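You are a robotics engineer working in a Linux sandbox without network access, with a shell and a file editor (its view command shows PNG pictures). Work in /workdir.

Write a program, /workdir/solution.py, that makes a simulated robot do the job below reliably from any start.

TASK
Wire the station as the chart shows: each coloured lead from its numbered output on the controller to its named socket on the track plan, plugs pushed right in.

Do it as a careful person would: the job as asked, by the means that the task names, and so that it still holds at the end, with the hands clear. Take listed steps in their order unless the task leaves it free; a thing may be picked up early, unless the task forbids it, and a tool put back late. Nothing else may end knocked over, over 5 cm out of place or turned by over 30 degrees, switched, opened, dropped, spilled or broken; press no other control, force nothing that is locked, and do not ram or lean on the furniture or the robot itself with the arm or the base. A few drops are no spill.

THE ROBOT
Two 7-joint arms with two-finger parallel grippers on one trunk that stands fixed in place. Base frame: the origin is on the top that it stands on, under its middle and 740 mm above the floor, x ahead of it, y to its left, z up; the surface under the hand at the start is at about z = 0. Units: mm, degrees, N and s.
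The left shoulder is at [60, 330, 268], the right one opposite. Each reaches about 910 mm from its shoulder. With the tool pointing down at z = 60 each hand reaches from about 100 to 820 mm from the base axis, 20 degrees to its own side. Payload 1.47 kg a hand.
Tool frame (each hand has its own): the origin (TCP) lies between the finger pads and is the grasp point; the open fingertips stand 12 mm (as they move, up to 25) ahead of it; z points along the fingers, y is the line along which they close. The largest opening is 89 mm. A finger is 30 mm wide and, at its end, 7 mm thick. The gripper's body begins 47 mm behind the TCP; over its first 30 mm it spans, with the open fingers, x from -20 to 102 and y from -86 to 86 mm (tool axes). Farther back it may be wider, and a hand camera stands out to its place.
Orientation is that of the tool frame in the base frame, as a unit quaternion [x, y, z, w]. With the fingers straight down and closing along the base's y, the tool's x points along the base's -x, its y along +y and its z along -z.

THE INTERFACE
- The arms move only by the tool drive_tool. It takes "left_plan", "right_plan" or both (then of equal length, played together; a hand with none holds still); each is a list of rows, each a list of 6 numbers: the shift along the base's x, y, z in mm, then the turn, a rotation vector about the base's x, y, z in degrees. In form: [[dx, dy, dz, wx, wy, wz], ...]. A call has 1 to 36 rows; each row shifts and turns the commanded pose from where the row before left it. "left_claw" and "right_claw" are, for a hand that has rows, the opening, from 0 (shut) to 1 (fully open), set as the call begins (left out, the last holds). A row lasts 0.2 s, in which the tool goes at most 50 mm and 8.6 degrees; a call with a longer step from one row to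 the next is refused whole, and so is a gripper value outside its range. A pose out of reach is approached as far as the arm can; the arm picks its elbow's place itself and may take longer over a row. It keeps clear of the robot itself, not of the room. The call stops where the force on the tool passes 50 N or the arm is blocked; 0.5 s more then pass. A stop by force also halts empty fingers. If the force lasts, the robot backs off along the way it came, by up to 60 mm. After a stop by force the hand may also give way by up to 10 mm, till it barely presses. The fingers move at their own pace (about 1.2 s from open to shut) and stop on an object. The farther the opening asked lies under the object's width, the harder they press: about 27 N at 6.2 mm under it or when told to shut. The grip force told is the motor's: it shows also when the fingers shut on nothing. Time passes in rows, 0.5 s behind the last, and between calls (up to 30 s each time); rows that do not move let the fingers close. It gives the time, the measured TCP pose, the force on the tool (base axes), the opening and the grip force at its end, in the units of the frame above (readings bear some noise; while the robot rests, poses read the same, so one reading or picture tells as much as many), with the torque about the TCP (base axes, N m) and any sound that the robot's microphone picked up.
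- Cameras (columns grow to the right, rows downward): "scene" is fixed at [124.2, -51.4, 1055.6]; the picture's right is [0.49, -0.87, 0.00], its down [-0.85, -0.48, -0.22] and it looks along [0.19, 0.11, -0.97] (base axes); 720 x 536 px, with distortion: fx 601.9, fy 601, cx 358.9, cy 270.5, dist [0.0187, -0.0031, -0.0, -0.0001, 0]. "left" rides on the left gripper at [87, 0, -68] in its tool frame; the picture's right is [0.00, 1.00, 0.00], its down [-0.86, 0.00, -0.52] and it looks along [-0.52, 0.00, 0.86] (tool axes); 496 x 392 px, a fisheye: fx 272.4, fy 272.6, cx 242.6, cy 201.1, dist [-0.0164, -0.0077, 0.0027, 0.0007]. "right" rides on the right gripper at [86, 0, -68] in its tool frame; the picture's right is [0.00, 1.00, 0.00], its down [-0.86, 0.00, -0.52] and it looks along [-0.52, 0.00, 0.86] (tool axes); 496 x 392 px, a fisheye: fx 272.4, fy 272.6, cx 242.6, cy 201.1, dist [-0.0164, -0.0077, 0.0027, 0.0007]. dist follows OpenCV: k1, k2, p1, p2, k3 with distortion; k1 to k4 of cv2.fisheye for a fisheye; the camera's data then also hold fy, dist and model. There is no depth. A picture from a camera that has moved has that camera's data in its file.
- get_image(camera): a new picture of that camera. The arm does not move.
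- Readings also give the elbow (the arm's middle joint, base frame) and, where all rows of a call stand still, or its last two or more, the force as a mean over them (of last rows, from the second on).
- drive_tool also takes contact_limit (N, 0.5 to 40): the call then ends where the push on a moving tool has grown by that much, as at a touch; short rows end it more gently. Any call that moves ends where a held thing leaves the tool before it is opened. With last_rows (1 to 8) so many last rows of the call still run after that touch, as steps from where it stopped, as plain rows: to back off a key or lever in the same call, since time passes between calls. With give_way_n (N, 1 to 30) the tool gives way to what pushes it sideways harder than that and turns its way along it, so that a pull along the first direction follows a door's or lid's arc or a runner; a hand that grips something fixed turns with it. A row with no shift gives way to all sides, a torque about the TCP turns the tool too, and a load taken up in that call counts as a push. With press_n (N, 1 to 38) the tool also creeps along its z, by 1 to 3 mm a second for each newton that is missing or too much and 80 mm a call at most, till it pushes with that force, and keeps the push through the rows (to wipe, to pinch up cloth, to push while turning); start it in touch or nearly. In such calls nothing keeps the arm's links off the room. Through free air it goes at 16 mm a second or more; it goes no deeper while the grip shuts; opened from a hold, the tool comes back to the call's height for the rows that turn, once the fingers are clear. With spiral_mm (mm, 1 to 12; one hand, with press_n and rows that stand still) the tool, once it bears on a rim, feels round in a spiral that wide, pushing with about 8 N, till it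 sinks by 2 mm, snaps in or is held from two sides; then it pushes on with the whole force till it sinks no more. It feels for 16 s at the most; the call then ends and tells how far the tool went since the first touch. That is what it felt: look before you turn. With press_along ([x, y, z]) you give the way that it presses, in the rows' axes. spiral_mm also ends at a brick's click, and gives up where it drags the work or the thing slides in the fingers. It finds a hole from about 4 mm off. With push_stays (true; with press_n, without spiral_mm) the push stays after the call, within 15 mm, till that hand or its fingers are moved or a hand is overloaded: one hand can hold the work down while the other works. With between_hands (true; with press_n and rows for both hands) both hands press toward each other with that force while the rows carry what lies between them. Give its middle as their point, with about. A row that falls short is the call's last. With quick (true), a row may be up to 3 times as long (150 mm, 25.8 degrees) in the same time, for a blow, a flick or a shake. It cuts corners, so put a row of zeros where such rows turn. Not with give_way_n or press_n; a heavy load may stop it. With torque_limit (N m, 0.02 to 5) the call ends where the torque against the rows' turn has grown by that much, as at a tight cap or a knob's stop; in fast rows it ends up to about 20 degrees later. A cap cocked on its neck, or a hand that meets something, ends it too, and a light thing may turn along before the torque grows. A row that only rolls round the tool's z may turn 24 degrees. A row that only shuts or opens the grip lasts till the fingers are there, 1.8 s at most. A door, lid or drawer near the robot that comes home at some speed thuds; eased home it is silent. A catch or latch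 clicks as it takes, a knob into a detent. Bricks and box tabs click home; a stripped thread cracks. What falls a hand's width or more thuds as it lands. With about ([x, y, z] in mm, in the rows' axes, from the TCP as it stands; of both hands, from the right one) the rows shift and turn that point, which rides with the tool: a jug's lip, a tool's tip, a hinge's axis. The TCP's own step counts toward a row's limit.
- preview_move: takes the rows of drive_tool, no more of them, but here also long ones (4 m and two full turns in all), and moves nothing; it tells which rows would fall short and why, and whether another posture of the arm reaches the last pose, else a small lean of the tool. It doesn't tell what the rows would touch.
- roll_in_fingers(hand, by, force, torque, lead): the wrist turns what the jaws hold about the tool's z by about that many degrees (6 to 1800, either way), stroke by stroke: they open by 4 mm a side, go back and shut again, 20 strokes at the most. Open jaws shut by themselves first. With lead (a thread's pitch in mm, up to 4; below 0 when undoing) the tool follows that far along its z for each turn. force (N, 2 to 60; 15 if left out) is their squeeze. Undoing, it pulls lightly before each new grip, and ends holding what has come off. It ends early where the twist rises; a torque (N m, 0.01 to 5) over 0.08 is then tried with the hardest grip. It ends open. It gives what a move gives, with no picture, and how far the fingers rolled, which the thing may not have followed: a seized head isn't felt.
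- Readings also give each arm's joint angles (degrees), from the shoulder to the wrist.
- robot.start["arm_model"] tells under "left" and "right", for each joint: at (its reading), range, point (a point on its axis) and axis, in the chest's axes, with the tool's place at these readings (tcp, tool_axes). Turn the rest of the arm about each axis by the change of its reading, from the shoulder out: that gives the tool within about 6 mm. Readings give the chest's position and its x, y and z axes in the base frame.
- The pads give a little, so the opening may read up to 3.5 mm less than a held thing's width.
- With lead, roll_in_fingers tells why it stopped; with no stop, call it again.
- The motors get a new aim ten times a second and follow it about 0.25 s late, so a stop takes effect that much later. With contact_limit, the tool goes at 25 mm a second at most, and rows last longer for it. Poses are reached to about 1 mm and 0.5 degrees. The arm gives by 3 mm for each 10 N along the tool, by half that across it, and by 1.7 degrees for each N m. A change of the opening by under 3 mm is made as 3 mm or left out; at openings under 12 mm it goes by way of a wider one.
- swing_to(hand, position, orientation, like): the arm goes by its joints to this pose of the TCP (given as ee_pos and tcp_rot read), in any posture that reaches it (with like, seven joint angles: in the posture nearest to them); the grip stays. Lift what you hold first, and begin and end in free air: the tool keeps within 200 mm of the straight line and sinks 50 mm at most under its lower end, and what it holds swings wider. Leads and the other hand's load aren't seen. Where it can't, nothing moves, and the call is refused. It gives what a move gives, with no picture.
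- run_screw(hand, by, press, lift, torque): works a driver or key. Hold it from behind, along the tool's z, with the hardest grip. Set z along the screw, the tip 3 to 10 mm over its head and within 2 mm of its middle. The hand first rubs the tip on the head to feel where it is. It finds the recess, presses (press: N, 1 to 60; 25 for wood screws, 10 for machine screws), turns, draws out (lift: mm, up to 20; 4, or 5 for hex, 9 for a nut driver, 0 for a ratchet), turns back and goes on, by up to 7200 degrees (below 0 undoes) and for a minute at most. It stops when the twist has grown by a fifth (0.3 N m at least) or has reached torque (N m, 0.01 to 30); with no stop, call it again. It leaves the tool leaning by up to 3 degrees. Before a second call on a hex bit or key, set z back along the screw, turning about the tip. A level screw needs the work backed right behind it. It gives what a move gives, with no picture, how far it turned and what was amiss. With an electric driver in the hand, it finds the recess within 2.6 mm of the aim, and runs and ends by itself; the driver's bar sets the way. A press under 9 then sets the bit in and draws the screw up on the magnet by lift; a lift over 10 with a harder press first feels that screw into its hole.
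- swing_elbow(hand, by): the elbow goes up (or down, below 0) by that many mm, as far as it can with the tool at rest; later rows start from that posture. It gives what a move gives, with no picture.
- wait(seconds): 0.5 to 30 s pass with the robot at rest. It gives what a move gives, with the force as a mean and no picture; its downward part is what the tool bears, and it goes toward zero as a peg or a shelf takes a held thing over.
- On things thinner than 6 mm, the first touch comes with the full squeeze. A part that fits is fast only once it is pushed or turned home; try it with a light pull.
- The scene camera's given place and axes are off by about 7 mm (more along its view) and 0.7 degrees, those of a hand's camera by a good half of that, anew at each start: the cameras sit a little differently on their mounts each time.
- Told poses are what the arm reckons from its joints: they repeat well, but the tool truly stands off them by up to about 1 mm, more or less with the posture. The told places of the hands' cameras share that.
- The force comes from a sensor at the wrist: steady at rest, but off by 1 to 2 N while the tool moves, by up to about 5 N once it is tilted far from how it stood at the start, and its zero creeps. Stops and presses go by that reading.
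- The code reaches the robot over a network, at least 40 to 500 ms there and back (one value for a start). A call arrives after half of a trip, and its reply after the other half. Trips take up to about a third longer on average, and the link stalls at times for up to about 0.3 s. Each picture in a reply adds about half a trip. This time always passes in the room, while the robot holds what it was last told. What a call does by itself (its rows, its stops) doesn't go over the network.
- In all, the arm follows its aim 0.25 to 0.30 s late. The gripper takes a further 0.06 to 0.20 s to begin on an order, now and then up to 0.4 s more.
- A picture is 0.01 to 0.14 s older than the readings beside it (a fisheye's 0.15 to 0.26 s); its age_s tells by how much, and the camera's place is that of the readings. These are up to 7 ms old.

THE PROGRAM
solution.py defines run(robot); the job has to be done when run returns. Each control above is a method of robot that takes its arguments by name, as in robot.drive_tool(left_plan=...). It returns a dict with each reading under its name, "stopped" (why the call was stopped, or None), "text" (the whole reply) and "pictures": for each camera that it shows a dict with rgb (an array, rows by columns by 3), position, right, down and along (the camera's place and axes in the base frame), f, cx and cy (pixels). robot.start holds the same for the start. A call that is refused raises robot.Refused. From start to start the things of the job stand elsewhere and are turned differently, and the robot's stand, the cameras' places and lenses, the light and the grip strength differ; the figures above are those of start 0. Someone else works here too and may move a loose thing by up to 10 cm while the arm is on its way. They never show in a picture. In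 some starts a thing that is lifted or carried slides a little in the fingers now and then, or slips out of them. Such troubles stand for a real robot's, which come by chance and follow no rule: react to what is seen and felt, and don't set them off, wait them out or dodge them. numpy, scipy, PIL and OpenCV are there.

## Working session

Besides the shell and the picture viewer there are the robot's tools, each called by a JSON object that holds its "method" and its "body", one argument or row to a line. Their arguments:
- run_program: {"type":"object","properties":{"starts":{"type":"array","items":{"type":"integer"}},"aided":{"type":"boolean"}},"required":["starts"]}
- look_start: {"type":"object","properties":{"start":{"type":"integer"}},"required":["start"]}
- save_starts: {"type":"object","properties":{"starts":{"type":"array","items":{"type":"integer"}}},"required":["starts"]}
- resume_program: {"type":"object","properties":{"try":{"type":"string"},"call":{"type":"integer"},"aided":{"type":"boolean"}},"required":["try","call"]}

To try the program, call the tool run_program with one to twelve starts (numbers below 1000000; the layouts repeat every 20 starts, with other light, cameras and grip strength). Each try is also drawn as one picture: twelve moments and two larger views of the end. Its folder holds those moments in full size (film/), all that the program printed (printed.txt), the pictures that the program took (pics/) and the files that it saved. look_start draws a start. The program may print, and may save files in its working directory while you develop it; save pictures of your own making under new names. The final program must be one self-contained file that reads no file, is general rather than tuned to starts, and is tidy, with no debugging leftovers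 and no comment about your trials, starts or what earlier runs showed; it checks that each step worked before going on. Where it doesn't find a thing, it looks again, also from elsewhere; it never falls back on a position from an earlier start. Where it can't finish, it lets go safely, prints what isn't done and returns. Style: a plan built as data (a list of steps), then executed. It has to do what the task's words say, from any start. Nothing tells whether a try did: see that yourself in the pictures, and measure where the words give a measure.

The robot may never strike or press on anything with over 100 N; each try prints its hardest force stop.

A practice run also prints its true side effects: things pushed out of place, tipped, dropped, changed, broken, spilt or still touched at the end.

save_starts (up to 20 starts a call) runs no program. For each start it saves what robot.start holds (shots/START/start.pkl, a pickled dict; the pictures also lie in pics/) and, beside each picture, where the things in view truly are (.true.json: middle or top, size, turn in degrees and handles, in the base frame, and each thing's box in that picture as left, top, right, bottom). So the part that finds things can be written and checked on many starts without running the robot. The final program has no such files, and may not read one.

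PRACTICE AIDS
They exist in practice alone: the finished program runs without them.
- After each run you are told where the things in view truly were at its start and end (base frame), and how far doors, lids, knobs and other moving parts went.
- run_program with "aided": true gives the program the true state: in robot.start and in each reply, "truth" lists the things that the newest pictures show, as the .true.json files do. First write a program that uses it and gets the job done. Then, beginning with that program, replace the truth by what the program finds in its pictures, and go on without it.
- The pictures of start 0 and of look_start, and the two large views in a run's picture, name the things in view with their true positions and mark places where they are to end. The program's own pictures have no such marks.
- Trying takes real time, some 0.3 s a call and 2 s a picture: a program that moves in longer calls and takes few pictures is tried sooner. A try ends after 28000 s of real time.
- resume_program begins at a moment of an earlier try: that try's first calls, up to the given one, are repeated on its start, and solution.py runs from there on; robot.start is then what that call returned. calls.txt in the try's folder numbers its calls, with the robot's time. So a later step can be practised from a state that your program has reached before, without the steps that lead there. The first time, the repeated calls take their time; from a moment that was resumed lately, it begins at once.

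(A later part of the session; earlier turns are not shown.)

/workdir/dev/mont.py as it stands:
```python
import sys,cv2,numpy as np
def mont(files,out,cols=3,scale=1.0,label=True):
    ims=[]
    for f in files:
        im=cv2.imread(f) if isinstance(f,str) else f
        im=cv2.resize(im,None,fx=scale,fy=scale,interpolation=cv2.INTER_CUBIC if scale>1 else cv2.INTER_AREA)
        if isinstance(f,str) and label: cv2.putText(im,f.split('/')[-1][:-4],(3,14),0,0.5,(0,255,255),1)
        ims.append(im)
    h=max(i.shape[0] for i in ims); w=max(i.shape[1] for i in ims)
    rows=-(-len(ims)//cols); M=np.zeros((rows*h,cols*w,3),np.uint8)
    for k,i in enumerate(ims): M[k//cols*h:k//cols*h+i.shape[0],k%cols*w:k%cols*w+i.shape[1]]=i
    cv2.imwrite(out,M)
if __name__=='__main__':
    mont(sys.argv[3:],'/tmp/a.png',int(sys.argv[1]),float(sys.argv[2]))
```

{"method": "run_program", "body": {
  "starts": [263,264,265,266,267,268,269,272,274,276,277,279]
}}

```text
start 263: the program ran to its end; ended at 1435 s after 638 calls; force stops 0; side effects: none; picture: runs/046_start263/film.png
truly, at the start (base frame, mm): red lead middle [309.0, -141.0, 14.0]; red plug middle [199.0, -122.0, 18.0], turned 89.0 degrees; red plug middle [198.0, -155.0, 18.0], turned 89.0 degrees; blue lead middle [317.0, 336.0, 14.0]; blue plug middle [208.0, 355.0, 18.0], turned 89.0 degrees; blue plug middle [207.0, 322.0, 18.0], turned 89.0 degrees; yellow lead middle [306.0, -281.0, 14.0]; yellow plug middle [196.0, -262.0, 18.0], turned 89.0 degrees; yellow plug middle [196.0, -295.0, 18.0], turned 89.0 degrees; green lead middle [316.0, 269.0, 14.0]; green plug middle [206.0, 288.0, 18.0], turned 89.0 degrees; green plug middle [206.0, 255.0, 18.0], turned 89.0 degrees; white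 lead middle [319.0, 403.0, 14.0]; white plug middle [209.0, 422.0, 18.0], turned 89.0 degrees; white plug middle [208.0, 389.0, 18.0], turned 89.0 degrees; purple lead middle [308.0, -211.0, 14.0]
truly, at the end (base frame, mm): red lead middle [269.0, 31.0, 67.0]; red plug middle [321.0, 64.0, 51.0], turned 62.0 degrees; red plug middle [209.0, 108.0, 61.0], turned 105.0 degrees; blue lead middle [320.0, 136.0, 67.0]; blue plug middle [361.0, 68.0, 51.0], turned 14.0 degrees; blue plug middle [211.0, 192.0, 61.0], turned 148.0 degrees; yellow lead middle [276.0, 30.0, 99.0]; yellow plug middle [388.0, -22.0, 51.0], turned 13.0 degrees; yellow plug middle [210.0, 150.0, 61.0], turned 103.0 degrees; green lead middle [272.0, 124.0, 73.0]; green plug middle [208.0, 24.0, 61.0], turned 134.0 degrees; green plug middle [323.0, 149.0, 52.0], turned 29.0 degrees; white lead middle [302.0, 50.0, 86.0]; white plug middle [319.0, -21.0, 51.0], turned 30.0 degrees; white plug middle [208.0, 66.0, 61.0], turned 89.0 degrees; purple lead middle [290.0, -7.0, 88.0]
The station is wired.

start 264: the program ran to its end; ended at 1289 s after 646 calls; force stops 0; side effects: none; picture: runs/046_start264/film.png
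truly, at the start (base frame, mm): red lead middle [384.0, -239.0, 14.0]; red plug middle [273.0, -229.0, 18.0], turned 94.0 degrees; red plug middle [275.0, -262.0, 18.0], turned 94.0 degrees; blue lead middle [355.0, 238.0, 14.0]; blue plug middle [244.0, 247.0, 18.0], turned 94.0 degrees; blue plug middle [246.0, 214.0, 18.0], turned 94.0 degrees; yellow lead middle [393.0, -379.0, 14.0]; yellow plug middle [282.0, -369.0, 18.0], turned 94.0 degrees; yellow plug middle [284.0, -402.0, 18.0], turned 94.0 degrees; green lead middle [359.0, 170.0, 14.0]; green plug middle [248.0, 180.0, 18.0], turned 94.0 degrees; green plug middle [250.0, 147.0, 18.0], turned 94.0 degrees; white lead middle [351.0, 304.0, 14.0]; white plug middle [240.0, 314.0, 18.0], turned 94.0 degrees; white plug middle [242.0, 281.0, 18.0], turned 94.0 degrees; purple lead middle [389.0, -309.0, 14.0]
truly, at the end (base frame, mm): red lead middle [320.0, -75.0, 80.0]; red plug middle [380.0, -34.0, 51.0], turned 66.0 degrees; red plug middle [265.0, 1.0, 61.0], turned 108.0 degrees; blue lead middle [373.0, 36.0, 68.0]; blue plug middle [420.0, -26.0, 52.0], turned -12.0 degrees; blue plug middle [260.0, 85.0, 61.0], turned 109.0 degrees; yellow lead middle [339.0, -71.0, 100.0]; yellow plug middle [453.0, -114.0, 51.0], turned 17.0 degrees; yellow plug middle [262.0, 43.0, 61.0], turned 109.0 degrees; green lead middle [332.0, 13.0, 66.0]; green plug middle [270.0, -82.0, 61.0], turned 5.0 degrees; green plug middle [375.0, 51.0, 51.0], turned 47.0 degrees; white lead middle [366.0, -49.0, 86.0]; white plug middle [385.0, -118.0, 51.0], turned 34.0 degrees; white plug middle [268.0, -41.0, 61.0], turned 108.0 degrees; purple lead middle [365.0, -117.0, 77.0]
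The station is wired.

start 265: the program ran to its end; ended at 1412 s after 657 calls; force stops 0; side effects: none; picture: runs/046_start265/film.png
truly, at the start (base frame, mm): red lead middle [321.0, -198.0, 14.0]; red plug middle [211.0, -179.0, 18.0], turned 88.0 degrees; red plug middle [210.0, -212.0, 18.0], turned 88.0 degrees; blue lead middle [333.0, 279.0, 14.0]; blue plug middle [224.0, 298.0, 18.0], turned 88.0 degrees; blue plug middle [223.0, 265.0, 18.0], turned 88.0 degrees; yellow lead middle [317.0, -339.0, 14.0]; yellow plug middle [207.0, -319.0, 18.0], turned 88.0 degrees; yellow plug middle [207.0, -352.0, 18.0], turned 88.0 degrees; green lead middle [332.0, 211.0, 14.0]; green plug middle [222.0, 231.0, 18.0], turned 88.0 degrees; green plug middle [221.0, 198.0, 18.0], turned 88.0 degrees; white lead middle [335.0, 345.0, 14.0]; white plug middle [226.0, 365.0, 18.0], turned 88.0 degrees; white plug middle [225.0, 332.0, 18.0], turned 88.0 degrees; purple lead middle [319.0, -269.0, 14.0]
truly, at the end (base frame, mm): red lead middle [274.0, -36.0, 100.0]; red plug middle [335.0, 6.0, 51.0], turned 62.0 degrees; red plug middle [223.0, 51.0, 61.0], turned 72.0 degrees; blue lead middle [327.0, 76.0, 69.0]; blue plug middle [375.0, 10.0, 51.0], turned -17.0 degrees; blue plug middle [225.0, 135.0, 61.0], turned 102.0 degrees; yellow lead middle [287.0, -30.0, 104.0]; yellow plug middle [401.0, -80.0, 51.0], turned 13.0 degrees; yellow plug middle [224.0, 93.0, 61.0], turned 88.0 degrees; green lead middle [296.0, 51.0, 67.0]; green plug middle [221.0, -33.0, 61.0], turned -46.0 degrees; green plug middle [337.0, 91.0, 52.0], turned 44.0 degrees; white lead middle [317.0, -13.0, 78.0]; white plug middle [333.0, -79.0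, 51.0], turned 29.0 degrees; white plug middle [222.0, 9.0, 61.0], turned 119.0 degrees; purple lead middle [311.0, -73.0, 77.0]
Could not plug the green lead into output 5: the fingers met something over the plug
The station is wired.

start 266: the program ran to its end; ended at 1340 s after 646 calls; force stops 0; side effects: none; picture: runs/046_start266/film.png
truly, at the start (base frame, mm): red lead middle [369.0, -147.0, 14.0]; red plug middle [259.0, -126.0, 18.0], turned 88.0 degrees; red plug middle [258.0, -159.0, 18.0], turned 88.0 degrees; blue lead middle [387.0, 330.0, 14.0]; blue plug middle [278.0, 351.0, 18.0], turned 88.0 degrees; blue plug middle [277.0, 318.0, 18.0], turned 88.0 degrees; yellow lead middle [363.0, -287.0, 14.0]; yellow plug middle [254.0, -266.0, 18.0], turned 88.0 degrees; yellow plug middle [252.0, -299.0, 18.0], turned 88.0 degrees; green lead middle [385.0, 263.0, 14.0]; green plug middle [276.0, 284.0, 18.0], turned 88.0 degrees; green plug middle [274.0, 251.0, 18.0], turned 88.0 degrees; white lead middle [390.0, 397.0, 14.0]; white plug middle [281.0, 418.0, 18.0], turned 88.0 degrees; white plug middle [280.0, 385.0, 18.0], turned 88.0 degrees; purple lead middle [366.0, -217.0, 14.0]
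truly, at the end (base frame, mm): red lead middle [333.0, 27.0, 67.0]; red plug middle [386.0, 58.0, 51.0], turned 76.0 degrees; red plug middle [274.0, 104.0, 61.0], turned 117.0 degrees; blue lead middle [380.0, 129.0, 67.0]; blue plug middle [426.0, 61.0, 51.0], turned -18.0 degrees; blue plug middle [278.0, 188.0, 61.0], turned 133.0 degrees; yellow lead middle [343.0, 25.0, 99.0]; yellow plug middle [450.0, -30.0, 51.0], turned 12.0 degrees; yellow plug middle [276.0, 146.0, 62.0], turned 119.0 degrees; green lead middle [345.0, 108.0, 70.0]; green plug middle [271.0, 20.0, 61.0], turned -3.0 degrees; green plug middle [389.0, 143.0, 52.0], turned 41.0 degrees; white lead middle [370.0, 43.0, 87.0]; white plug middle [382.0, -27.0, 51.0], turned 27.0 degrees; white plug middle [273.0, 62.0, 62.0], turned 103.0 degrees; purple lead middle [354.0, -12.0, 90.0]
The station is wired.

start 267: the program ran to its end; ended at 1497 s after 681 calls; force stops 0; side effects: none; picture: runs/046_start267/film.png
truly, at the start (base frame, mm): red lead middle [288.0, -150.0, 14.0]; red plug middle [178.0, -134.0, 18.0], turned 90.0 degrees; red plug middle [178.0, -166.0, 18.0], turned 90.0 degrees; blue lead middle [288.0, 327.0, 14.0]; blue plug middle [178.0, 343.0, 18.0], turned 90.0 degrees; blue plug middle [178.0, 311.0, 18.0], turned 90.0 degrees; yellow lead middle [289.0, -290.0, 14.0]; yellow plug middle [178.0, -274.0, 18.0], turned 90.0 degrees; yellow plug middle [178.0, -306.0, 18.0], turned 90.0 degrees; green lead middle [288.0, 260.0, 14.0]; green plug middle [178.0, 276.0, 18.0], turned 90.0 degrees; green plug middle [178.0, 243.0, 18.0], turned 90.0 degrees; white lead middle [288.0, 394.0, 14.0]; white plug middle [178.0, 410.0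, 18.0], turned 90.0 degrees; white plug middle [178.0, 377.0, 18.0], turned 90.0 degrees; purple lead middle [289.0, -220.0, 14.0]
truly, at the end (base frame, mm): red lead middle [247.0, 30.0, 64.0]; red plug middle [297.0, 55.0, 52.0], turned 95.0 degrees; red plug middle [184.0, 97.0, 61.0], turned 164.0 degrees; blue lead middle [294.0, 126.0, 69.0]; blue plug middle [337.0, 60.0, 51.0], turned 30.0 degrees; blue plug middle [184.0, 181.0, 61.0], turned 135.0 degrees; yellow lead middle [253.0, 19.0, 106.0]; yellow plug middle [365.0, -30.0, 51.0], turned 14.0 degrees; yellow plug middle [184.0, 139.0, 61.0], turned 105.0 degrees; green lead middle [273.0, 37.0, 76.0]; green plug middle [184.0, 13.0, 61.0], turned 46.0 degrees; green plug middle [297.0, 140.0, 51.0], turned 75.0 degrees; white lead middle [267.0, 11.0, 68.0]; white plug middle [296.0, -31.0, 54.0], turned -75.0 degrees; white plug middle [184.0, 55.0, 61.0], turned 75.0 degrees; purple lead middle [274.0, -22.0, 86.0]
Could not plug the white lead into EAST: the plug does not go in
The station is wired.

start 268: the program ran to its end; ended at 1356 s after 641 calls; force stops 0; side effects: none; picture: runs/046_start268/film.png
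truly, at the start (base frame, mm): red lead middle [358.0, -139.0, 14.0]; red plug middle [248.0, -121.0, 18.0], turned 90.0 degrees; red plug middle [248.0, -154.0, 18.0], turned 90.0 degrees; blue lead middle [361.0, 339.0, 14.0]; blue plug middle [251.0, 356.0, 18.0], turned 90.0 degrees; blue plug middle [251.0, 323.0, 18.0], turned 90.0 degrees; yellow lead middle [357.0, -279.0, 14.0]; yellow plug middle [247.0, -261.0, 18.0], turned 90.0 degrees; yellow plug middle [247.0, -294.0, 18.0], turned 90.0 degrees; green lead middle [361.0, 271.0, 14.0]; green plug middle [251.0, 289.0, 18.0], turned 90.0 degrees; green plug middle [251.0, 256.0, 18.0], turned 90.0 degrees; white lead middle [362.0, 405.0, 14.0]; white plug middle [252.0, 423.0, 18.0], turned 90.0 degrees; white plug middle [251.0, 390.0, 18.0], turned 90.0 degrees; purple lead middle [358.0, -209.0, 14.0]
truly, at the end (base frame, mm): red lead middle [322.0, 33.0, 69.0]; red plug middle [368.0, 66.0, 52.0], turned 94.0 degrees; red plug middle [256.0, 109.0, 61.0], turned 120.0 degrees; blue lead middle [366.0, 133.0, 68.0]; blue plug middle [408.0, 71.0, 52.0], turned -15.0 degrees; blue plug middle [256.0, 193.0, 62.0], turned 103.0 degrees; yellow lead middle [326.0, 32.0, 97.0]; yellow plug middle [436.0, -19.0, 51.0], turned 13.0 degrees; yellow plug middle [256.0, 151.0, 61.0], turned 121.0 degrees; green lead middle [324.0, 115.0, 68.0]; green plug middle [255.0, 25.0, 62.0], turned -16.0 degrees; green plug middle [369.0, 151.0, 52.0], turned 43.0 degrees; white lead middle [351.0, 52.0, 85.0]; white plug middle [367.0, -18.0, 52.0], turned 30.0 degrees; white plug middle [255.0, 67.0, 61.0], turned 89.0 degrees; purple lead middle [340.0, -7.0, 83.0]
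The station is wired.

start 269: the program ran to its end; ended at 1400 s after 728 calls; force stops 0; side effects: none; picture: runs/046_start269/film.png
truly, at the start (base frame, mm): red lead middle [327.0, -246.0, 14.0]; red plug middle [218.0, -225.0, 18.0], turned 88.0 degrees; red plug middle [217.0, -257.0, 18.0], turned 88.0 degrees; blue lead middle [347.0, 231.0, 14.0]; blue plug middle [238.0, 252.0, 18.0], turned 88.0 degrees; blue plug middle [237.0, 219.0, 18.0], turned 88.0 degrees; yellow lead middle [322.0, -386.0, 14.0]; yellow plug middle [212.0, -364.0, 18.0], turned 88.0 degrees; yellow plug middle [211.0, -397.0, 18.0], turned 88.0 degrees; green lead middle [344.0, 164.0, 14.0]; green plug middle [235.0, 185.0, 18.0], turned 88.0 degrees; green plug middle [234.0, 152.0, 18.0], turned 88.0 degrees; white lead middle [350.0, 298.0, 14.0]; white plug middle [241.0, 319.0, 18.0], turned 88.0 degrees; white plug middle [239.0, 286.0, 18.0], turned 88.0 degrees; purple lead middle [325.0, -316.0, 14.0]
truly, at the end (base frame, mm): red lead middle [287.0, -69.0, 62.0]; red plug middle [345.0, -41.0, 51.0], turned 62.0 degrees; red plug middle [234.0, 5.0, 62.0], turned 118.0 degrees; blue lead middle [344.0, 24.0, 70.0]; blue plug middle [385.0, -38.0, 52.0], turned -18.0 degrees; blue plug middle [237.0, 89.0, 61.0], turned 87.0 degrees; yellow lead middle [297.0, -76.0, 99.0]; yellow plug middle [409.0, -129.0, 52.0], turned 12.0 degrees; yellow plug middle [235.0, 47.0, 62.0], turned 71.0 degrees; green lead middle [298.0, 10.0, 67.0]; green plug middle [230.0, -78.0, 62.0], turned 15.0 degrees; green plug middle [348.0, 44.0, 52.0], turned 43.0 degrees; white lead middle [329.0, -58.0, 79.0]; white plug middle [341.0, -126.0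, 51.0], turned 13.0 degrees; white plug middle [232.0, -37.0, 62.0], turned 103.0 degrees; purple lead middle [329.0, -124.0, 78.0]
Could not plug the purple lead into output 7: the plug does not go in
Could not plug the purple lead into SIGNAL: the plug does not go in
The station is wired.

start 272: the program ran to its end; ended at 1426 s after 652 calls; force stops 0; side effects: none; picture: runs/046_start272/film.png
truly, at the start (base frame, mm): red lead middle [338.0, -200.0, 14.0]; red plug middle [228.0, -183.0, 18.0], turned 90.0 degrees; red plug middle [228.0, -216.0, 18.0], turned 90.0 degrees; blue lead middle [338.0, 277.0, 14.0]; blue plug middle [228.0, 294.0, 18.0], turned 90.0 degrees; blue plug middle [228.0, 261.0, 18.0], turned 90.0 degrees; yellow lead middle [339.0, -340.0, 14.0]; yellow plug middle [228.0, -323.0, 18.0], turned 90.0 degrees; yellow plug middle [228.0, -356.0, 18.0], turned 90.0 degrees; green lead middle [338.0, 210.0, 14.0]; green plug middle [228.0, 227.0, 18.0], turned 90.0 degrees; green plug middle [228.0, 194.0, 18.0], turned 90.0 degrees; white lead middle [338.0, 344.0, 14.0]; white plug middle [228.0, 361.0, 18.0], turned 90.0 degrees; white plug middle [228.0, 328.0, 18.0], turned 90.0 degrees; purple lead middle [339.0, -270.0, 14.0]
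truly, at the end (base frame, mm): red lead middle [294.0, -21.0, 63.0]; red plug middle [347.0, 5.0, 51.0], turned 79.0 degrees; red plug middle [234.0, 47.0, 61.0], turned 135.0 degrees; blue lead middle [345.0, 75.0, 67.0]; blue plug middle [387.0, 10.0, 51.0], turned -15.0 degrees; blue plug middle [234.0, 131.0, 62.0], turned 103.0 degrees; yellow lead middle [303.0, -30.0, 101.0]; yellow plug middle [415.0, -80.0, 51.0], turned 14.0 degrees; yellow plug middle [234.0, 89.0, 61.0], turned 89.0 degrees; green lead middle [304.0, 55.0, 70.0]; green plug middle [234.0, -37.0, 61.0], turned 16.0 degrees; green plug middle [347.0, 90.0, 52.0], turned 44.0 degrees; white lead middle [333.0, -8.0, 89.0]; white plug middle [347.0, -80.0, 51.0], turned 30.0 degrees; white plug middle [234.0, 5.0, 61.0], turned 120.0 degrees; purple lead middle [317.0, -68.0, 89.0]
The station is wired.

start 274: the program ran to its end; ended at 1550 s after 670 calls; force stops 0; side effects: none; picture: runs/046_start274/film.png
truly, at the start (base frame, mm): red lead middle [288.0, -250.0, 14.0]; red plug middle [178.0, -233.0, 18.0], turned 90.0 degrees; red plug middle [178.0, -266.0, 18.0], turned 90.0 degrees; blue lead middle [288.0, 227.0, 14.0]; blue plug middle [178.0, 244.0, 18.0], turned 90.0 degrees; blue plug middle [178.0, 211.0, 18.0], turned 90.0 degrees; yellow lead middle [289.0, -390.0, 14.0]; yellow plug middle [178.0, -373.0, 18.0], turned 90.0 degrees; yellow plug middle [178.0, -406.0, 18.0], turned 90.0 degrees; green lead middle [288.0, 160.0, 14.0]; green plug middle [178.0, 177.0, 18.0], turned 90.0 degrees; green plug middle [178.0, 144.0, 18.0], turned 90.0 degrees; white lead middle [288.0, 294.0, 14.0]; white plug middle [178.0, 311.0, 18.0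], turned 90.0 degrees; white plug middle [178.0, 278.0, 18.0], turned 90.0 degrees; purple lead middle [289.0, -320.0, 14.0]
truly, at the end (base frame, mm): red lead middle [239.0, -84.0, 87.0]; red plug middle [297.0, -45.0, 52.0], turned 63.0 degrees; red plug middle [184.0, -3.0, 61.0], turned 120.0 degrees; blue lead middle [293.0, 22.0, 69.0]; blue plug middle [337.0, -40.0, 51.0], turned -15.0 degrees; blue plug middle [184.0, 81.0, 62.0], turned 73.0 degrees; yellow lead middle [251.0, -82.0, 104.0]; yellow plug middle [365.0, -130.0, 51.0], turned 13.0 degrees; yellow plug middle [184.0, 39.0, 62.0], turned 74.0 degrees; green lead middle [252.0, -7.0, 62.0]; green plug middle [184.0, -87.0, 61.0], turned -74.0 degrees; green plug middle [297.0, 40.0, 52.0], turned 45.0 degrees; white lead middle [282.0, -59.0, 88.0]; white plug middle [297.0, -130.0, 51.0], turned 31.0 degrees; white plug middle [184.0, -45.0, 61.0], turned 105.0 degrees; purple lead middle [274.0, -128.0, 77.0]
Could not plug the green lead into output 5: the fingers met something over the plug
The station is wired.

start 276: the program ran to its end; ended at 1243 s after 634 calls; force stops 0; side effects: none; picture: runs/046_start276/film.png
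truly, at the start (base frame, mm): red lead middle [389.0, -236.0, 14.0]; red plug middle [278.0, -224.0, 18.0], turned 92.0 degrees; red plug middle [279.0, -257.0, 18.0], turned 92.0 degrees; blue lead middle [369.0, 240.0, 14.0]; blue plug middle [259.0, 252.0, 18.0], turned 92.0 degrees; blue plug middle [260.0, 219.0, 18.0], turned 92.0 degrees; yellow lead middle [395.0, -377.0, 14.0]; yellow plug middle [284.0, -364.0, 18.0], turned 92.0 degrees; yellow plug middle [285.0, -397.0, 18.0], turned 92.0 degrees; green lead middle [372.0, 173.0, 14.0]; green plug middle [261.0, 185.0, 18.0], turned 92.0 degrees; green plug middle [263.0, 152.0, 18.0], turned 92.0 degrees; white lead middle [367.0, 307.0, 14.0]; white plug middle [256.0, 319.0, 18.0], turned 92.0 degrees; white plug middle [257.0, 286.0, 18.0], turned 92.0 degrees; purple lead middle [392.0, -307.0, 14.0]
truly, at the end (base frame, mm): red lead middle [341.0, -68.0, 67.0]; red plug middle [389.0, -32.0, 51.0], turned 80.0 degrees; red plug middle [275.0, 6.0, 61.0], turned 122.0 degrees; blue lead middle [383.0, 38.0, 68.0]; blue plug middle [429.0, -25.0, 51.0], turned -13.0 degrees; blue plug middle [271.0, 90.0, 61.0], turned 107.0 degrees; yellow lead middle [349.0, -68.0, 98.0]; yellow plug middle [461.0, -113.0, 51.0], turned 16.0 degrees; yellow plug middle [273.0, 48.0, 61.0], turned 108.0 degrees; green lead middle [344.0, 15.0, 69.0]; green plug middle [278.0, -78.0, 61.0], turned 4.0 degrees; green plug middle [386.0, 53.0, 52.0], turned 47.0 degrees; white lead middle [375.0, -47.0, 85.0]; white plug middle [392.0, -116.0, 51.0], turned 33.0 degrees; white plug middle [276.0, -36.0, 61.0], turned 107.0 degrees; purple lead middle [364.0, -107.0, 85.0]
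The station is wired.

start 277: the program ran to its end; ended at 1314 s after 667 calls; force stops 0; side effects: none; picture: runs/046_start277/film.png
truly, at the start (base frame, mm): red lead middle [392.0, -87.0, 14.0]; red plug middle [281.0, -76.0, 18.0], turned 93.0 degrees; red plug middle [283.0, -109.0, 18.0], turned 93.0 degrees; blue lead middle [368.0, 390.0, 14.0]; blue plug middle [258.0, 400.0, 18.0], turned 93.0 degrees; blue plug middle [259.0, 367.0, 18.0], turned 93.0 degrees; yellow lead middle [399.0, -227.0, 14.0]; yellow plug middle [288.0, -216.0, 18.0], turned 93.0 degrees; yellow plug middle [290.0, -249.0, 18.0], turned 93.0 degrees; green lead middle [372.0, 322.0, 14.0]; green plug middle [261.0, 333.0, 18.0], turned 93.0 degrees; green plug middle [263.0, 300.0, 18.0], turned 93.0 degrees; white lead middle [365.0, 456.0, 14.0]; white plug middle [255.0, 467.0, 18.0], turned 93.0 degrees; white plug middle [256.0, 434.0, 18.0], turned 93.0 degrees; purple lead middle [396.0, -157.0, 14.0]
truly, at the end (base frame, mm): red lead middle [339.0, 89.0, 63.0]; red plug middle [391.0, 118.0, 51.0], turned 81.0 degrees; red plug middle [276.0, 154.0, 61.0], turned 138.0 degrees; blue lead middle [384.0, 190.0, 68.0]; blue plug middle [430.0, 125.0, 51.0], turned 17.0 degrees; blue plug middle [272.0, 238.0, 62.0], turned 152.0 degrees; yellow lead middle [349.0, 81.0, 100.0]; yellow plug middle [463.0, 37.0, 51.0], turned 17.0 degrees; yellow plug middle [274.0, 197.0, 61.0], turned 106.0 degrees; green lead middle [345.0, 166.0, 71.0]; green plug middle [280.0, 71.0, 62.0], turned 20.0 degrees; green plug middle [387.0, 203.0, 51.0], turned 48.0 degrees; white lead middle [377.0, 102.0, 92.0]; white plug middle [395.0, 33.0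, 51.0], turned 33.0 degrees; white plug middle [278.0, 112.0, 61.0], turned 108.0 degrees; purple lead middle [365.0, 46.0, 91.0]
Could not plug the yellow lead into output 2: the plug does not go in
The station is wired.

start 279: the program ran to its end; ended at 1288 s after 634 calls; force stops 0; side effects: none; picture: runs/046_start279/film.png
truly, at the start (base frame, mm): red lead middle [316.0, -201.0, 14.0]; red plug middle [207.0, -182.0, 18.0], turned 88.0 degrees; red plug middle [206.0, -215.0, 18.0], turned 88.0 degrees; blue lead middle [329.0, 276.0, 14.0]; blue plug middle [220.0, 295.0, 18.0], turned 88.0 degrees; blue plug middle [219.0, 262.0, 18.0], turned 88.0 degrees; yellow lead middle [313.0, -342.0, 14.0]; yellow plug middle [203.0, -322.0, 18.0], turned 88.0 degrees; yellow plug middle [202.0, -355.0, 18.0], turned 88.0 degrees; green lead middle [328.0, 208.0, 14.0]; green plug middle [218.0, 228.0, 18.0], turned 88.0 degrees; green plug middle [217.0, 195.0, 18.0], turned 88.0 degrees; white lead middle [331.0, 342.0, 14.0]; white plug middle [222.0, 362.0, 18.0], turned 88.0 degrees; white plug middle [221.0, 329.0, 18.0], turned 88.0 degrees; purple lead middle [315.0, -272.0, 14.0]
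truly, at the end (base frame, mm): red lead middle [277.0, -24.0, 63.0]; red plug middle [331.0, 3.0, 51.0], turned 76.0 degrees; red plug middle [219.0, 48.0, 61.0], turned 133.0 degrees; blue lead middle [324.0, 57.0, 72.0]; blue plug middle [371.0, 7.0, 51.0], turned -17.0 degrees; blue plug middle [221.0, 132.0, 62.0], turned 102.0 degrees; yellow lead middle [285.0, -32.0, 100.0]; yellow plug middle [396.0, -83.0, 51.0], turned 13.0 degrees; yellow plug middle [220.0, 90.0, 61.0], turned 88.0 degrees; green lead middle [289.0, 58.0, 71.0]; green plug middle [217.0, -35.0, 61.0], turned 14.0 degrees; green plug middle [333.0, 88.0, 52.0], turned 43.0 degrees; white lead middle [316.0, -10.0, 88.0]; white plug middle [328.0, -81.0, 51.0], turned 28.0 degrees; white plug middle [218.0, 6.0, 62.0], turned 119.0 degrees; purple lead middle [299.0, -68.0, 89.0]
The station is wired.
```

```bash
cd /workdir/dev; cat verify.py | head -60; cat zoom.py; python3 verify.py '046*'
```

```text
# heights of all plugs from the last inspection pictures of tidy runs
import importlib.util,sys,glob,json,cv2,numpy as np
spec=importlib.util.spec_from_file_location('sol','/workdir/solution.py'); S=importlib.util.module_from_spec(spec); sys.modules['sol']=S; spec.loader.exec_module(S)
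W={'blue': ('output 1', 'LOOP'), 'yellow': ('output 2', 'YARD'), 'red': ('output 3', 'MAIN'), 'white': ('output 4', 'EAST'), 'green': ('output 5', 'WEST'), 'orange': ('output 6', 'LAMPS'), 'purple': ('output 7', 'SIGNAL')}
import pickle
E=[]; f=open('/workdir/runs/039_start164/log.pkl','rb')
for _ in range(8): E.append(pickle.load(f))
def told(p): return S.Pose(np.array(p['position'],float),np.array([p['right'],p['down'],p['along']],float).T)
REL={e['hand']:S.Pose(e['at'],e['axes']).within(told(e['picture'])) for e in E}
def load(d):
    out=[]
    for f in sorted(glob.glob(d+'/pics/*.png'),key=lambda p:int(p.split('/')[-1].split('_')[0])):
        if f.split('/')[-1].startswith('000'): continue
        p=json.load(open(f[:-3]+'json')); p['rgb']=cv2.imread(f)[:,:,::-1]; h=f.split('_')[-1][:-4]; c=told(p)
        out.append((h,p,S.Pose(c.to_base(REL[h].at),c.axes@REL[h].axes)))
    return out
def final_views(d):
    L=load(d); cal={}
    for h in ('left','right'):
        V=[S.View(p,t,88.8,np.zeros(6),np.full(3,100.)) for hh,p,t in L if hh==h][:4]
        m,st=S.calibrate(V,S.find_station(V[0])); cal[h]=m,st,S.board_grey(V[0].remounted(m),st)
    return [S.View(p,t,0,cal[h][0],cal[h][2]).within(cal[h][1]) for h,p,t in L[-8:]]
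if __name__=='__main__':
    for d in sorted(glob.glob('/workdir/runs/'+sys.argv[1])):
        try: H=S.standing_heights(final_views(d),{(c,s):S.seated_plug(s,S.TIDY_YAWS[s]) for c in W for s in W[c]})
        except Exception as e: print(d[-3:],repr(e)); continue
        print(d[-3:],' '.join('%s:%.1f'%(k[1].replace('output ','o'),h) for k,h in H.items()))
from verify import *
from mont import mont
def zooms(V,sock,label,n=4,px=0.15):
    p=S.seated_plug(sock); ims=[]
    for v in sorted(V,key=lambda v:np.linalg.norm(v.camera.at-p.centre))[:n]:
        ax=np.array([-S.UP,S.unit(np.cross(S.UP,v.camera.at-p.centre)),np.zeros(3)])
        g=S.level_grid(np.zeros(3),25,15,px)@ax+p.centre
        im=np.clip(v.sample(v.rgb,g)*110,0,255).astype(np.uint8)[:,:,::-1].copy(); cv2.putText(im,label,(3,14),0,0.5,(0,0,255),1)
        ims.append(im)
    return ims
if __name__=='__main__':
    ims=[]
    for d in sys.argv[2:]: ims+=zooms(final_views(glob.glob('/workdir/runs/'+d)[0]),sys.argv[1],d[-3:])
    mont(ims,'/tmp/a.png',4 if len(ims)<=12 else 8,1.0)
263 o1:-1.0 LOOP:0.5 o2:0.5 YARD:-1.0 o3:0.0 MAIN:-2.0 o4:0.5 EAST:0.0 o5:0.0 WEST:-0.5 o6:0.5 LAMPS:0.5 o7:-0.5 SIGNAL:0.0
264 o1:-0.5 LOOP:1.0 o2:0.5 YARD:-1.5 o3:0.5 MAIN:-1.0 o4:1.0 EAST:0.5 o5:0.0 WEST:1.0 o6:0.0 LAMPS:1.0 o7:-1.0 SIGNAL:0.5
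265 o1:-1.0 LOOP:0.0 o2:0.5 YARD:-1.0 o3:0.0 MAIN:-2.0 o4:1.0 EAST:0.5 o5:0.5 WEST:0.0 o6:1.0 LAMPS:0.5 o7:-0.5 SIGNAL:0.5
266 o1:-1.0 LOOP:0.5 o2:0.5 YARD:-1.0 o3:0.0 MAIN:-1.0 o4:1.0 EAST:0.5 o5:0.0 WEST:0.0 o6:0.5 LAMPS:0.5 o7:-0.5 SIGNAL:0.5
267 o1:-0.5 LOOP:0.0 o2:1.0 YARD:-1.5 o3:0.0 MAIN:-2.0 o4:0.0 EAST:1.5 o5:0.0 WEST:-0.5 o6:1.0 LAMPS:0.5 o7:-0.5 SIGNAL:0.5
268 o1:-0.5 LOOP:1.0 o2:0.5 YARD:-1.0 o3:0.5 MAIN:-2.0 o4:1.0 EAST:1.0 o5:0.0 WEST:0.0 o6:0.5 LAMPS:0.5 o7:-1.0 SIGNAL:0.5
269 o1:-0.5 LOOP:1.0 o2:0.5 YARD:-1.0 o3:0.5 MAIN:-0.5 o4:1.0 EAST:0.5 o5:0.0 WEST:0.5 o6:0.5 LAMPS:0.0 o7:-0.5 SIGNAL:0.5
272 o1:-0.5 LOOP:0.5 o2:1.0 YARD:-1.0 o3:0.0 MAIN:-1.0 o4:1.0 EAST:0.5 o5:0.0 WEST:0.0 o6:0.5 LAMPS:0.5 o7:-0.5 SIGNAL:0.5
274 o1:-0.5 LOOP:0.0 o2:0.5 YARD:-1.5 o3:0.5 MAIN:-0.5 o4:0.5 EAST:0.0 o5:0.0 WEST:-2.0 o6:0.5 LAMPS:1.0 o7:-1.0 SIGNAL:0.0
276 o1:-1.0 LOOP:0.5 o2:0.5 YARD:-1.0 o3:0.5 MAIN:-1.0 o4:1.0 EAST:1.0 o5:0.0 WEST:-2.0 o6:0.5 LAMPS:1.0 o7:-0.5 SIGNAL:0.5
277 o1:-0.5 LOOP:0.5 o2:0.5 YARD:-1.5 o3:0.0 MAIN:-1.0 o4:1.0 EAST:0.5 o5:0.0 WEST:0.0 o6:0.0 LAMPS:0.0 o7:-1.0 SIGNAL:0.5
279 o1:-1.0 LOOP:0.5 o2:0.5 YARD:-1.5 o3:0.0 MAIN:-0.5 o4:1.0 EAST:0.5 o5:0.0 WEST:-0.5 o6:0.0 LAMPS:0.5 o7:-1.0 SIGNAL:0.0
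```

```bash
cd /workdir/dev; python3 zoom.py EAST 046_start267 046_start263 046_start268; ls /workdir/runs/046_start267; ls /workdir/runs/046_start267/pics | grep png | tail -12
```

```text
calls.txt
film
film.png
pics
printed.txt
solution.py
671_left.png
674_left.png
680_right.png
689_right.png
710_left.png
715_left.png
718_left.png
721_left.png
729_right.png
732_right.png
736_right.png
740_right.png
```

View /tmp/a.png

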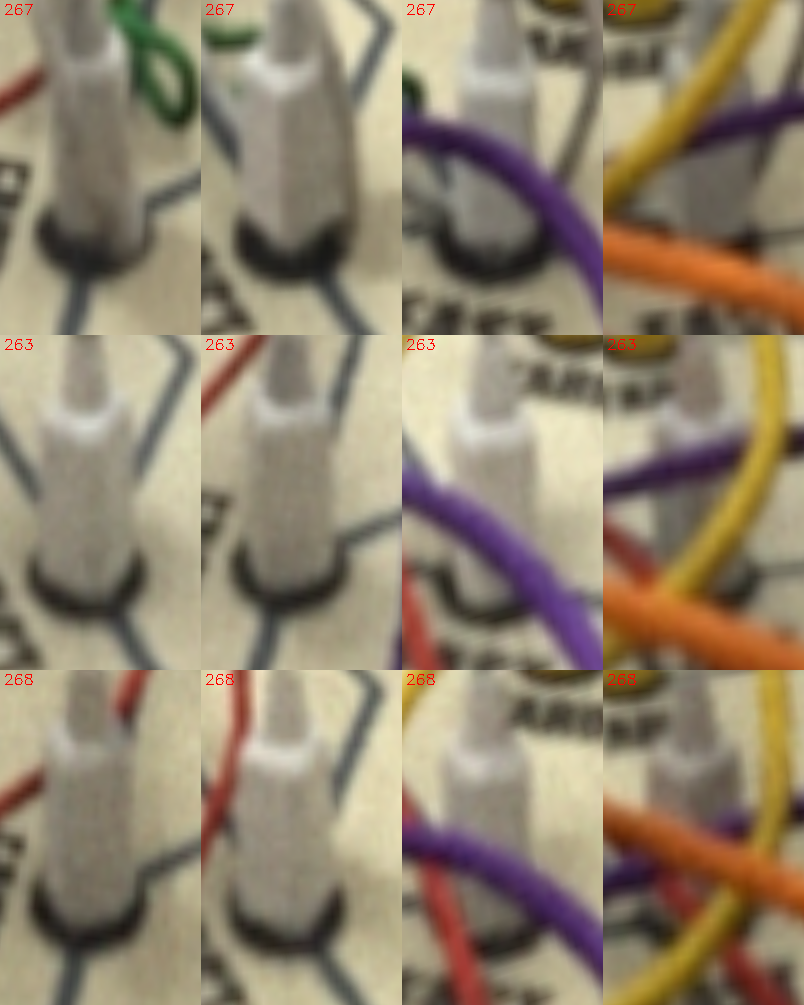

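```bash
cd /workdir/runs/046_start267; head -c 3000 calls.txt; echo; wc calls.txt; ls pics | grep png | tr '\n' ' '
```

```text
1 1.9 s swing_to
2 3.6 s swing_to
3 6.3 s swing_to
4 8.9 s swing_to
5 11.5 s swing_to
6 12.8 s wait
7 13.1 s get_image
8 15.4 s swing_to
9 16.6 s wait
10 16.9 s get_image
11 19.0 s swing_to
12 20.8 s swing_to
13 22.6 s swing_to
14 23.9 s wait
15 24.3 s get_image
16 26.7 s swing_to
17 28.0 s wait
18 28.2 s get_image
19 34.8 s swing_to
20 36.6 s swing_to
21 37.9 s wait
22 38.2 s get_image
23 41.2 s drive_tool
24 42.9 s swing_to
25 44.5 s swing_to
26 47.2 s swing_to
27 48.5 s wait
28 48.8 s get_image
29 52.3 s swing_to
30 53.6 s wait
31 53.9 s get_image
32 55.8 s swing_to
33 58.0 s swing_to
34 59.3 s wait
35 59.6 s get_image
36 62.4 s swing_to
37 63.7 s wait
38 64.0 s get_image
39 70.3 s swing_to
40 72.2 s swing_to
41 73.5 s wait
42 73.8 s get_image
43 76.9 s drive_tool
44 79.3 s swing_to
45 81.0 s swing_to
46 82.3 s wait
47 82.6 s get_image
48 85.7 s swing_to
49 87.0 s wait
50 87.3 s get_image
51 89.1 s swing_to
52 90.4 s wait
53 90.7 s get_image
54 94.1 s swing_to
55 96.4 s swing_to
56 99.0 s swing_to
57 101.2 s drive_tool
58 102.5 s wait
59 102.8 s get_image
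60 104.6 s drive_tool
61 106.7 s drive_tool
62 107.9 s drive_tool
63 110.6 s drive_tool
64 112.0 s drive_tool
65 112.4 s preview_move
66 125.9 s drive_tool
67 127.3 s wait
68 127.6 s get_image
69 131.4 s drive_tool
70 132.6 s drive_tool
71 134.8 s drive_tool
72 136.7 s drive_tool
73 139.2 s drive_tool
74 142.3 s drive_tool
75 144.7 s drive_tool
76 146.1 s drive_tool
77 147.2 s drive_tool
78 148.4 s drive_tool
79 150.1 s drive_tool
80 152.7 s drive_tool
81 154.1 s drive_tool
82 156.6 s drive_tool
83 159.4 s drive_tool
84 166.6 s drive_tool
85 168.1 s drive_tool
86 170.0 s swing_to
87 171.7 s swing_to
88 173.3 s swing_to
89 174.6 s wait
90 174.9 s get_image
91 176.6 s swing_to
92 177.9 s wait
93 178.2 s get_image
94 180.0 s swing_to
95 181.3 s wait
96 181.6 s get_image
97 183.5 s swing_to
98 184.8 s wait
99 185.1 s get_image
100 188.6 s swing_to
101 191.4 s swing_to
102 193.4 s swing_to
103 195.7 s drive_tool
104 197.0 s wait
105 197.4 s get_image
106 199.3 s drive_tool
107 201.4 s drive_tool
108 204.2 s drive_tool
109 205.7 s drive_tool
110 206.0 s preview_move
111 220.1 s drive_tool
112 221.5 s wait
113 221.8 s get_image
114 225.2 s drive_tool
115 226.4 s drive_tool
116 228.8 s drive_tool
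117 230.9 s drive_tool
118 233.5 s drive_tool
119 235.9 s drive_tool
120 237.4 s drive_tool
121 238.4 s drive_tool
122 239.7 s drive_tool
123 241.3 s drive_tool
124 243.7 s drive_tool
125 244.9 s drive_tool
126 247.4 s drive_tool
127 250.0 s drive_tool
128 257.6 s drive_tool
129 259.0 s drive_tool
130 262.1 s swing_to
131 263.4 s wait
132 263.7 s get_image
133 265.5 s swing_to
134 266.8 s wait
135 267.1 s get_image
136 271.5 s swing_to
137 273.7 s swing_to
138 276.0 s swing_to
139 277.6 s swing_to
140 280.6 s drive_tool
141 282.0 s wait
142 282.3 s get_image
143 284.1 s drive_tool
144 286.2 s drive_tool
145 289.4 s drive_tool
146 291.1 s drive_tool
147 291.4 s preview_move
148 302.5 s drive_tool
149 303.8 s 
  681  2724 14816 calls.txt
000_left.png 000_right.png 000_scene.png 009_left.png 013_left.png 019_left.png 023_left.png 028_left.png 036_right.png 040_right.png 045_right.png 049_right.png 054_right.png 061_right.png 064_right.png 068_right.png 076_left.png 087_left.png 114_right.png 118_right.png 121_right.png 124_right.png 131_left.png 141_left.png 163_left.png 166_left.png 174_right.png 183_right.png 207_left.png 210_left.png 216_left.png 225_left.png 244_left.png 248_left.png 253_left.png 262_left.png 282_left.png 285_left.png 288_left.png 292_left.png 297_left.png 307_left.png 330_right.png 333_right.png 343_left.png 351_left.png 377_right.png 380_right.png 383_right.png 386_right.png 392_left.png 402_left.png 422_left.png 425_left.png 430_left.png 439_left.png 460_left.png 463_left.png 466_left.png 469_left.png 475_left.png 483_left.png 502_left.png 505_left.png 511_right.png 520_right.png 541_right.png 544_right.png 549_right.png 558_right.png 578_right.png 581_right.png 584_right.png 587_right.png 595_right.png 603_right.png 627_left.png 630_left.png 635_left.png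 644_left.png 665_left.png 668_left.png 671_left.png 674_left.png 680_right.png 689_right.png 710_left.png 715_left.png 718_left.png 721_left.png 729_right.png 732_right.png 736_right.png 740_right.png # notes (keep up to date)
```

```bash
cd /workdir/dev; nproc; cat h_194.py; cat build.sh; cat iset.py; cat t75.py; ls /workdir/runs | sed 's/_start.*//' | sort | uniq -c | tail -32 | tr '\n' ' '
```

```text
2

def _prep(self):
    for arm in self.arms:
        m, g, at, yaw = {'left': ([3.4582, 1.776, 7.3334, -0.2945, -0.2188, -0.0936], [137.8, 132.49, 137.94], [184.667, -44.187, 0.061], -0.040497152734648274), 'right': ([-1.3118, 6.3096, 6.0446, -0.4278, 0.0655, 0.6173], [73.38, 72.06, 76.6], [187.203, -46.783, 0.363], -0.24665357706556776)}[arm.hand]
        arm.mount, arm.grey, arm.station = np.array(m), np.array(g), Pose(np.array(at), turn("z", yaw))
    self.doubt = (0,)
    self.wiring = {"blue": ("output 1", "LOOP"), "yellow": ("output 2", "YARD"), "red": ("output 3", "MAIN"),"white": ("output 4", "EAST"), "green": ("output 5", "WEST"), "orange": ("output 6", "LAMPS"),"purple": ("output 7", "SIGNAL")}
    for c, ss in self.wiring.items():
        for s in ss: self.seated[c][s] = seated_plug(s, TIDY_YAWS[s])
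    self.seated["purple"]["SIGNAL"].yaw = -45
    self.proud = {("purple", "SIGNAL"): 2.5}
    return []
Job.preparation = _prep
#!/bin/bash
cd /workdir/dev; cat src/*.py $@ dbg.py > ../solution.py; python3 -m py_compile ../solution.py && wc -l ../solution.py
from load import *
def iset(*files):
    out=[]
    for f in files:
      for run,rnd,vs,plugs,lifts in pickle.load(open(f,'rb')):
        V=[]
        for e in vs:
            v=View(e['picture'],Pose(*e['tool']),e['opening'],np.zeros(6),e['grey']); v.camera=Pose(*e['cam']); v.hand=e['hand']; V.append(v)
        out.append((run,rnd,V,{k:Plug(c,y,90.) for k,(c,y) in plugs.items()},lifts))
    return out
from zoom import *
def allviews(d):
    L=load(d); cal={}
    for h in ('left','right'):
        V=[S.View(p,t,88.8,np.zeros(6),np.full(3,100.)) for hh,p,t in L if hh==h][:4]
        m,st=S.calibrate(V,S.find_station(V[0])); cal[h]=m,st,S.board_grey(V[0].remounted(m),st)
    N=[int(f.split('/')[-1].split('_')[0]) for f in glob.glob(d+'/pics/*.png')]; N=sorted(n for n in N if n)
    return [S.View(p,t,0,cal[h][0],cal[h][2]).within(cal[h][1]) for h,p,t in L],N,cal
if __name__=='__main__':
    d='/workdir/runs/'+sys.argv[1]; A,N,cal=allviews(d)
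    P={(c,s):S.seated_plug(s,S.TIDY_YAWS[s]) for c in W for s in W[c]}
    for V in (A[-16:-8],A[-8:]): print(' '.join('%s:%.1f'%(k[1].replace('output ','o'),h) for k,h in S.standing_heights(V,P).items()))
    for v,n in zip(A,N):
        s=min(S.SOCKETS,key=lambda s:np.linalg.norm(v.tool.at[:2]-S.SOCKETS[s][:2]))
        if abs(v.tool.at[2]-156)<4 and v.tool.stance[4]<-15 and np.linalg.norm(v.tool.at[:2]-S.SOCKETS[s][:2])<20: print(n,s,v.tool.stance[3:].round(0),end='; ')
    mont(zooms(A[-16:-8],sys.argv[2],'first')+zooms(A[-8:],sys.argv[2],'last'),'/tmp/a.png',4,1.0)
```

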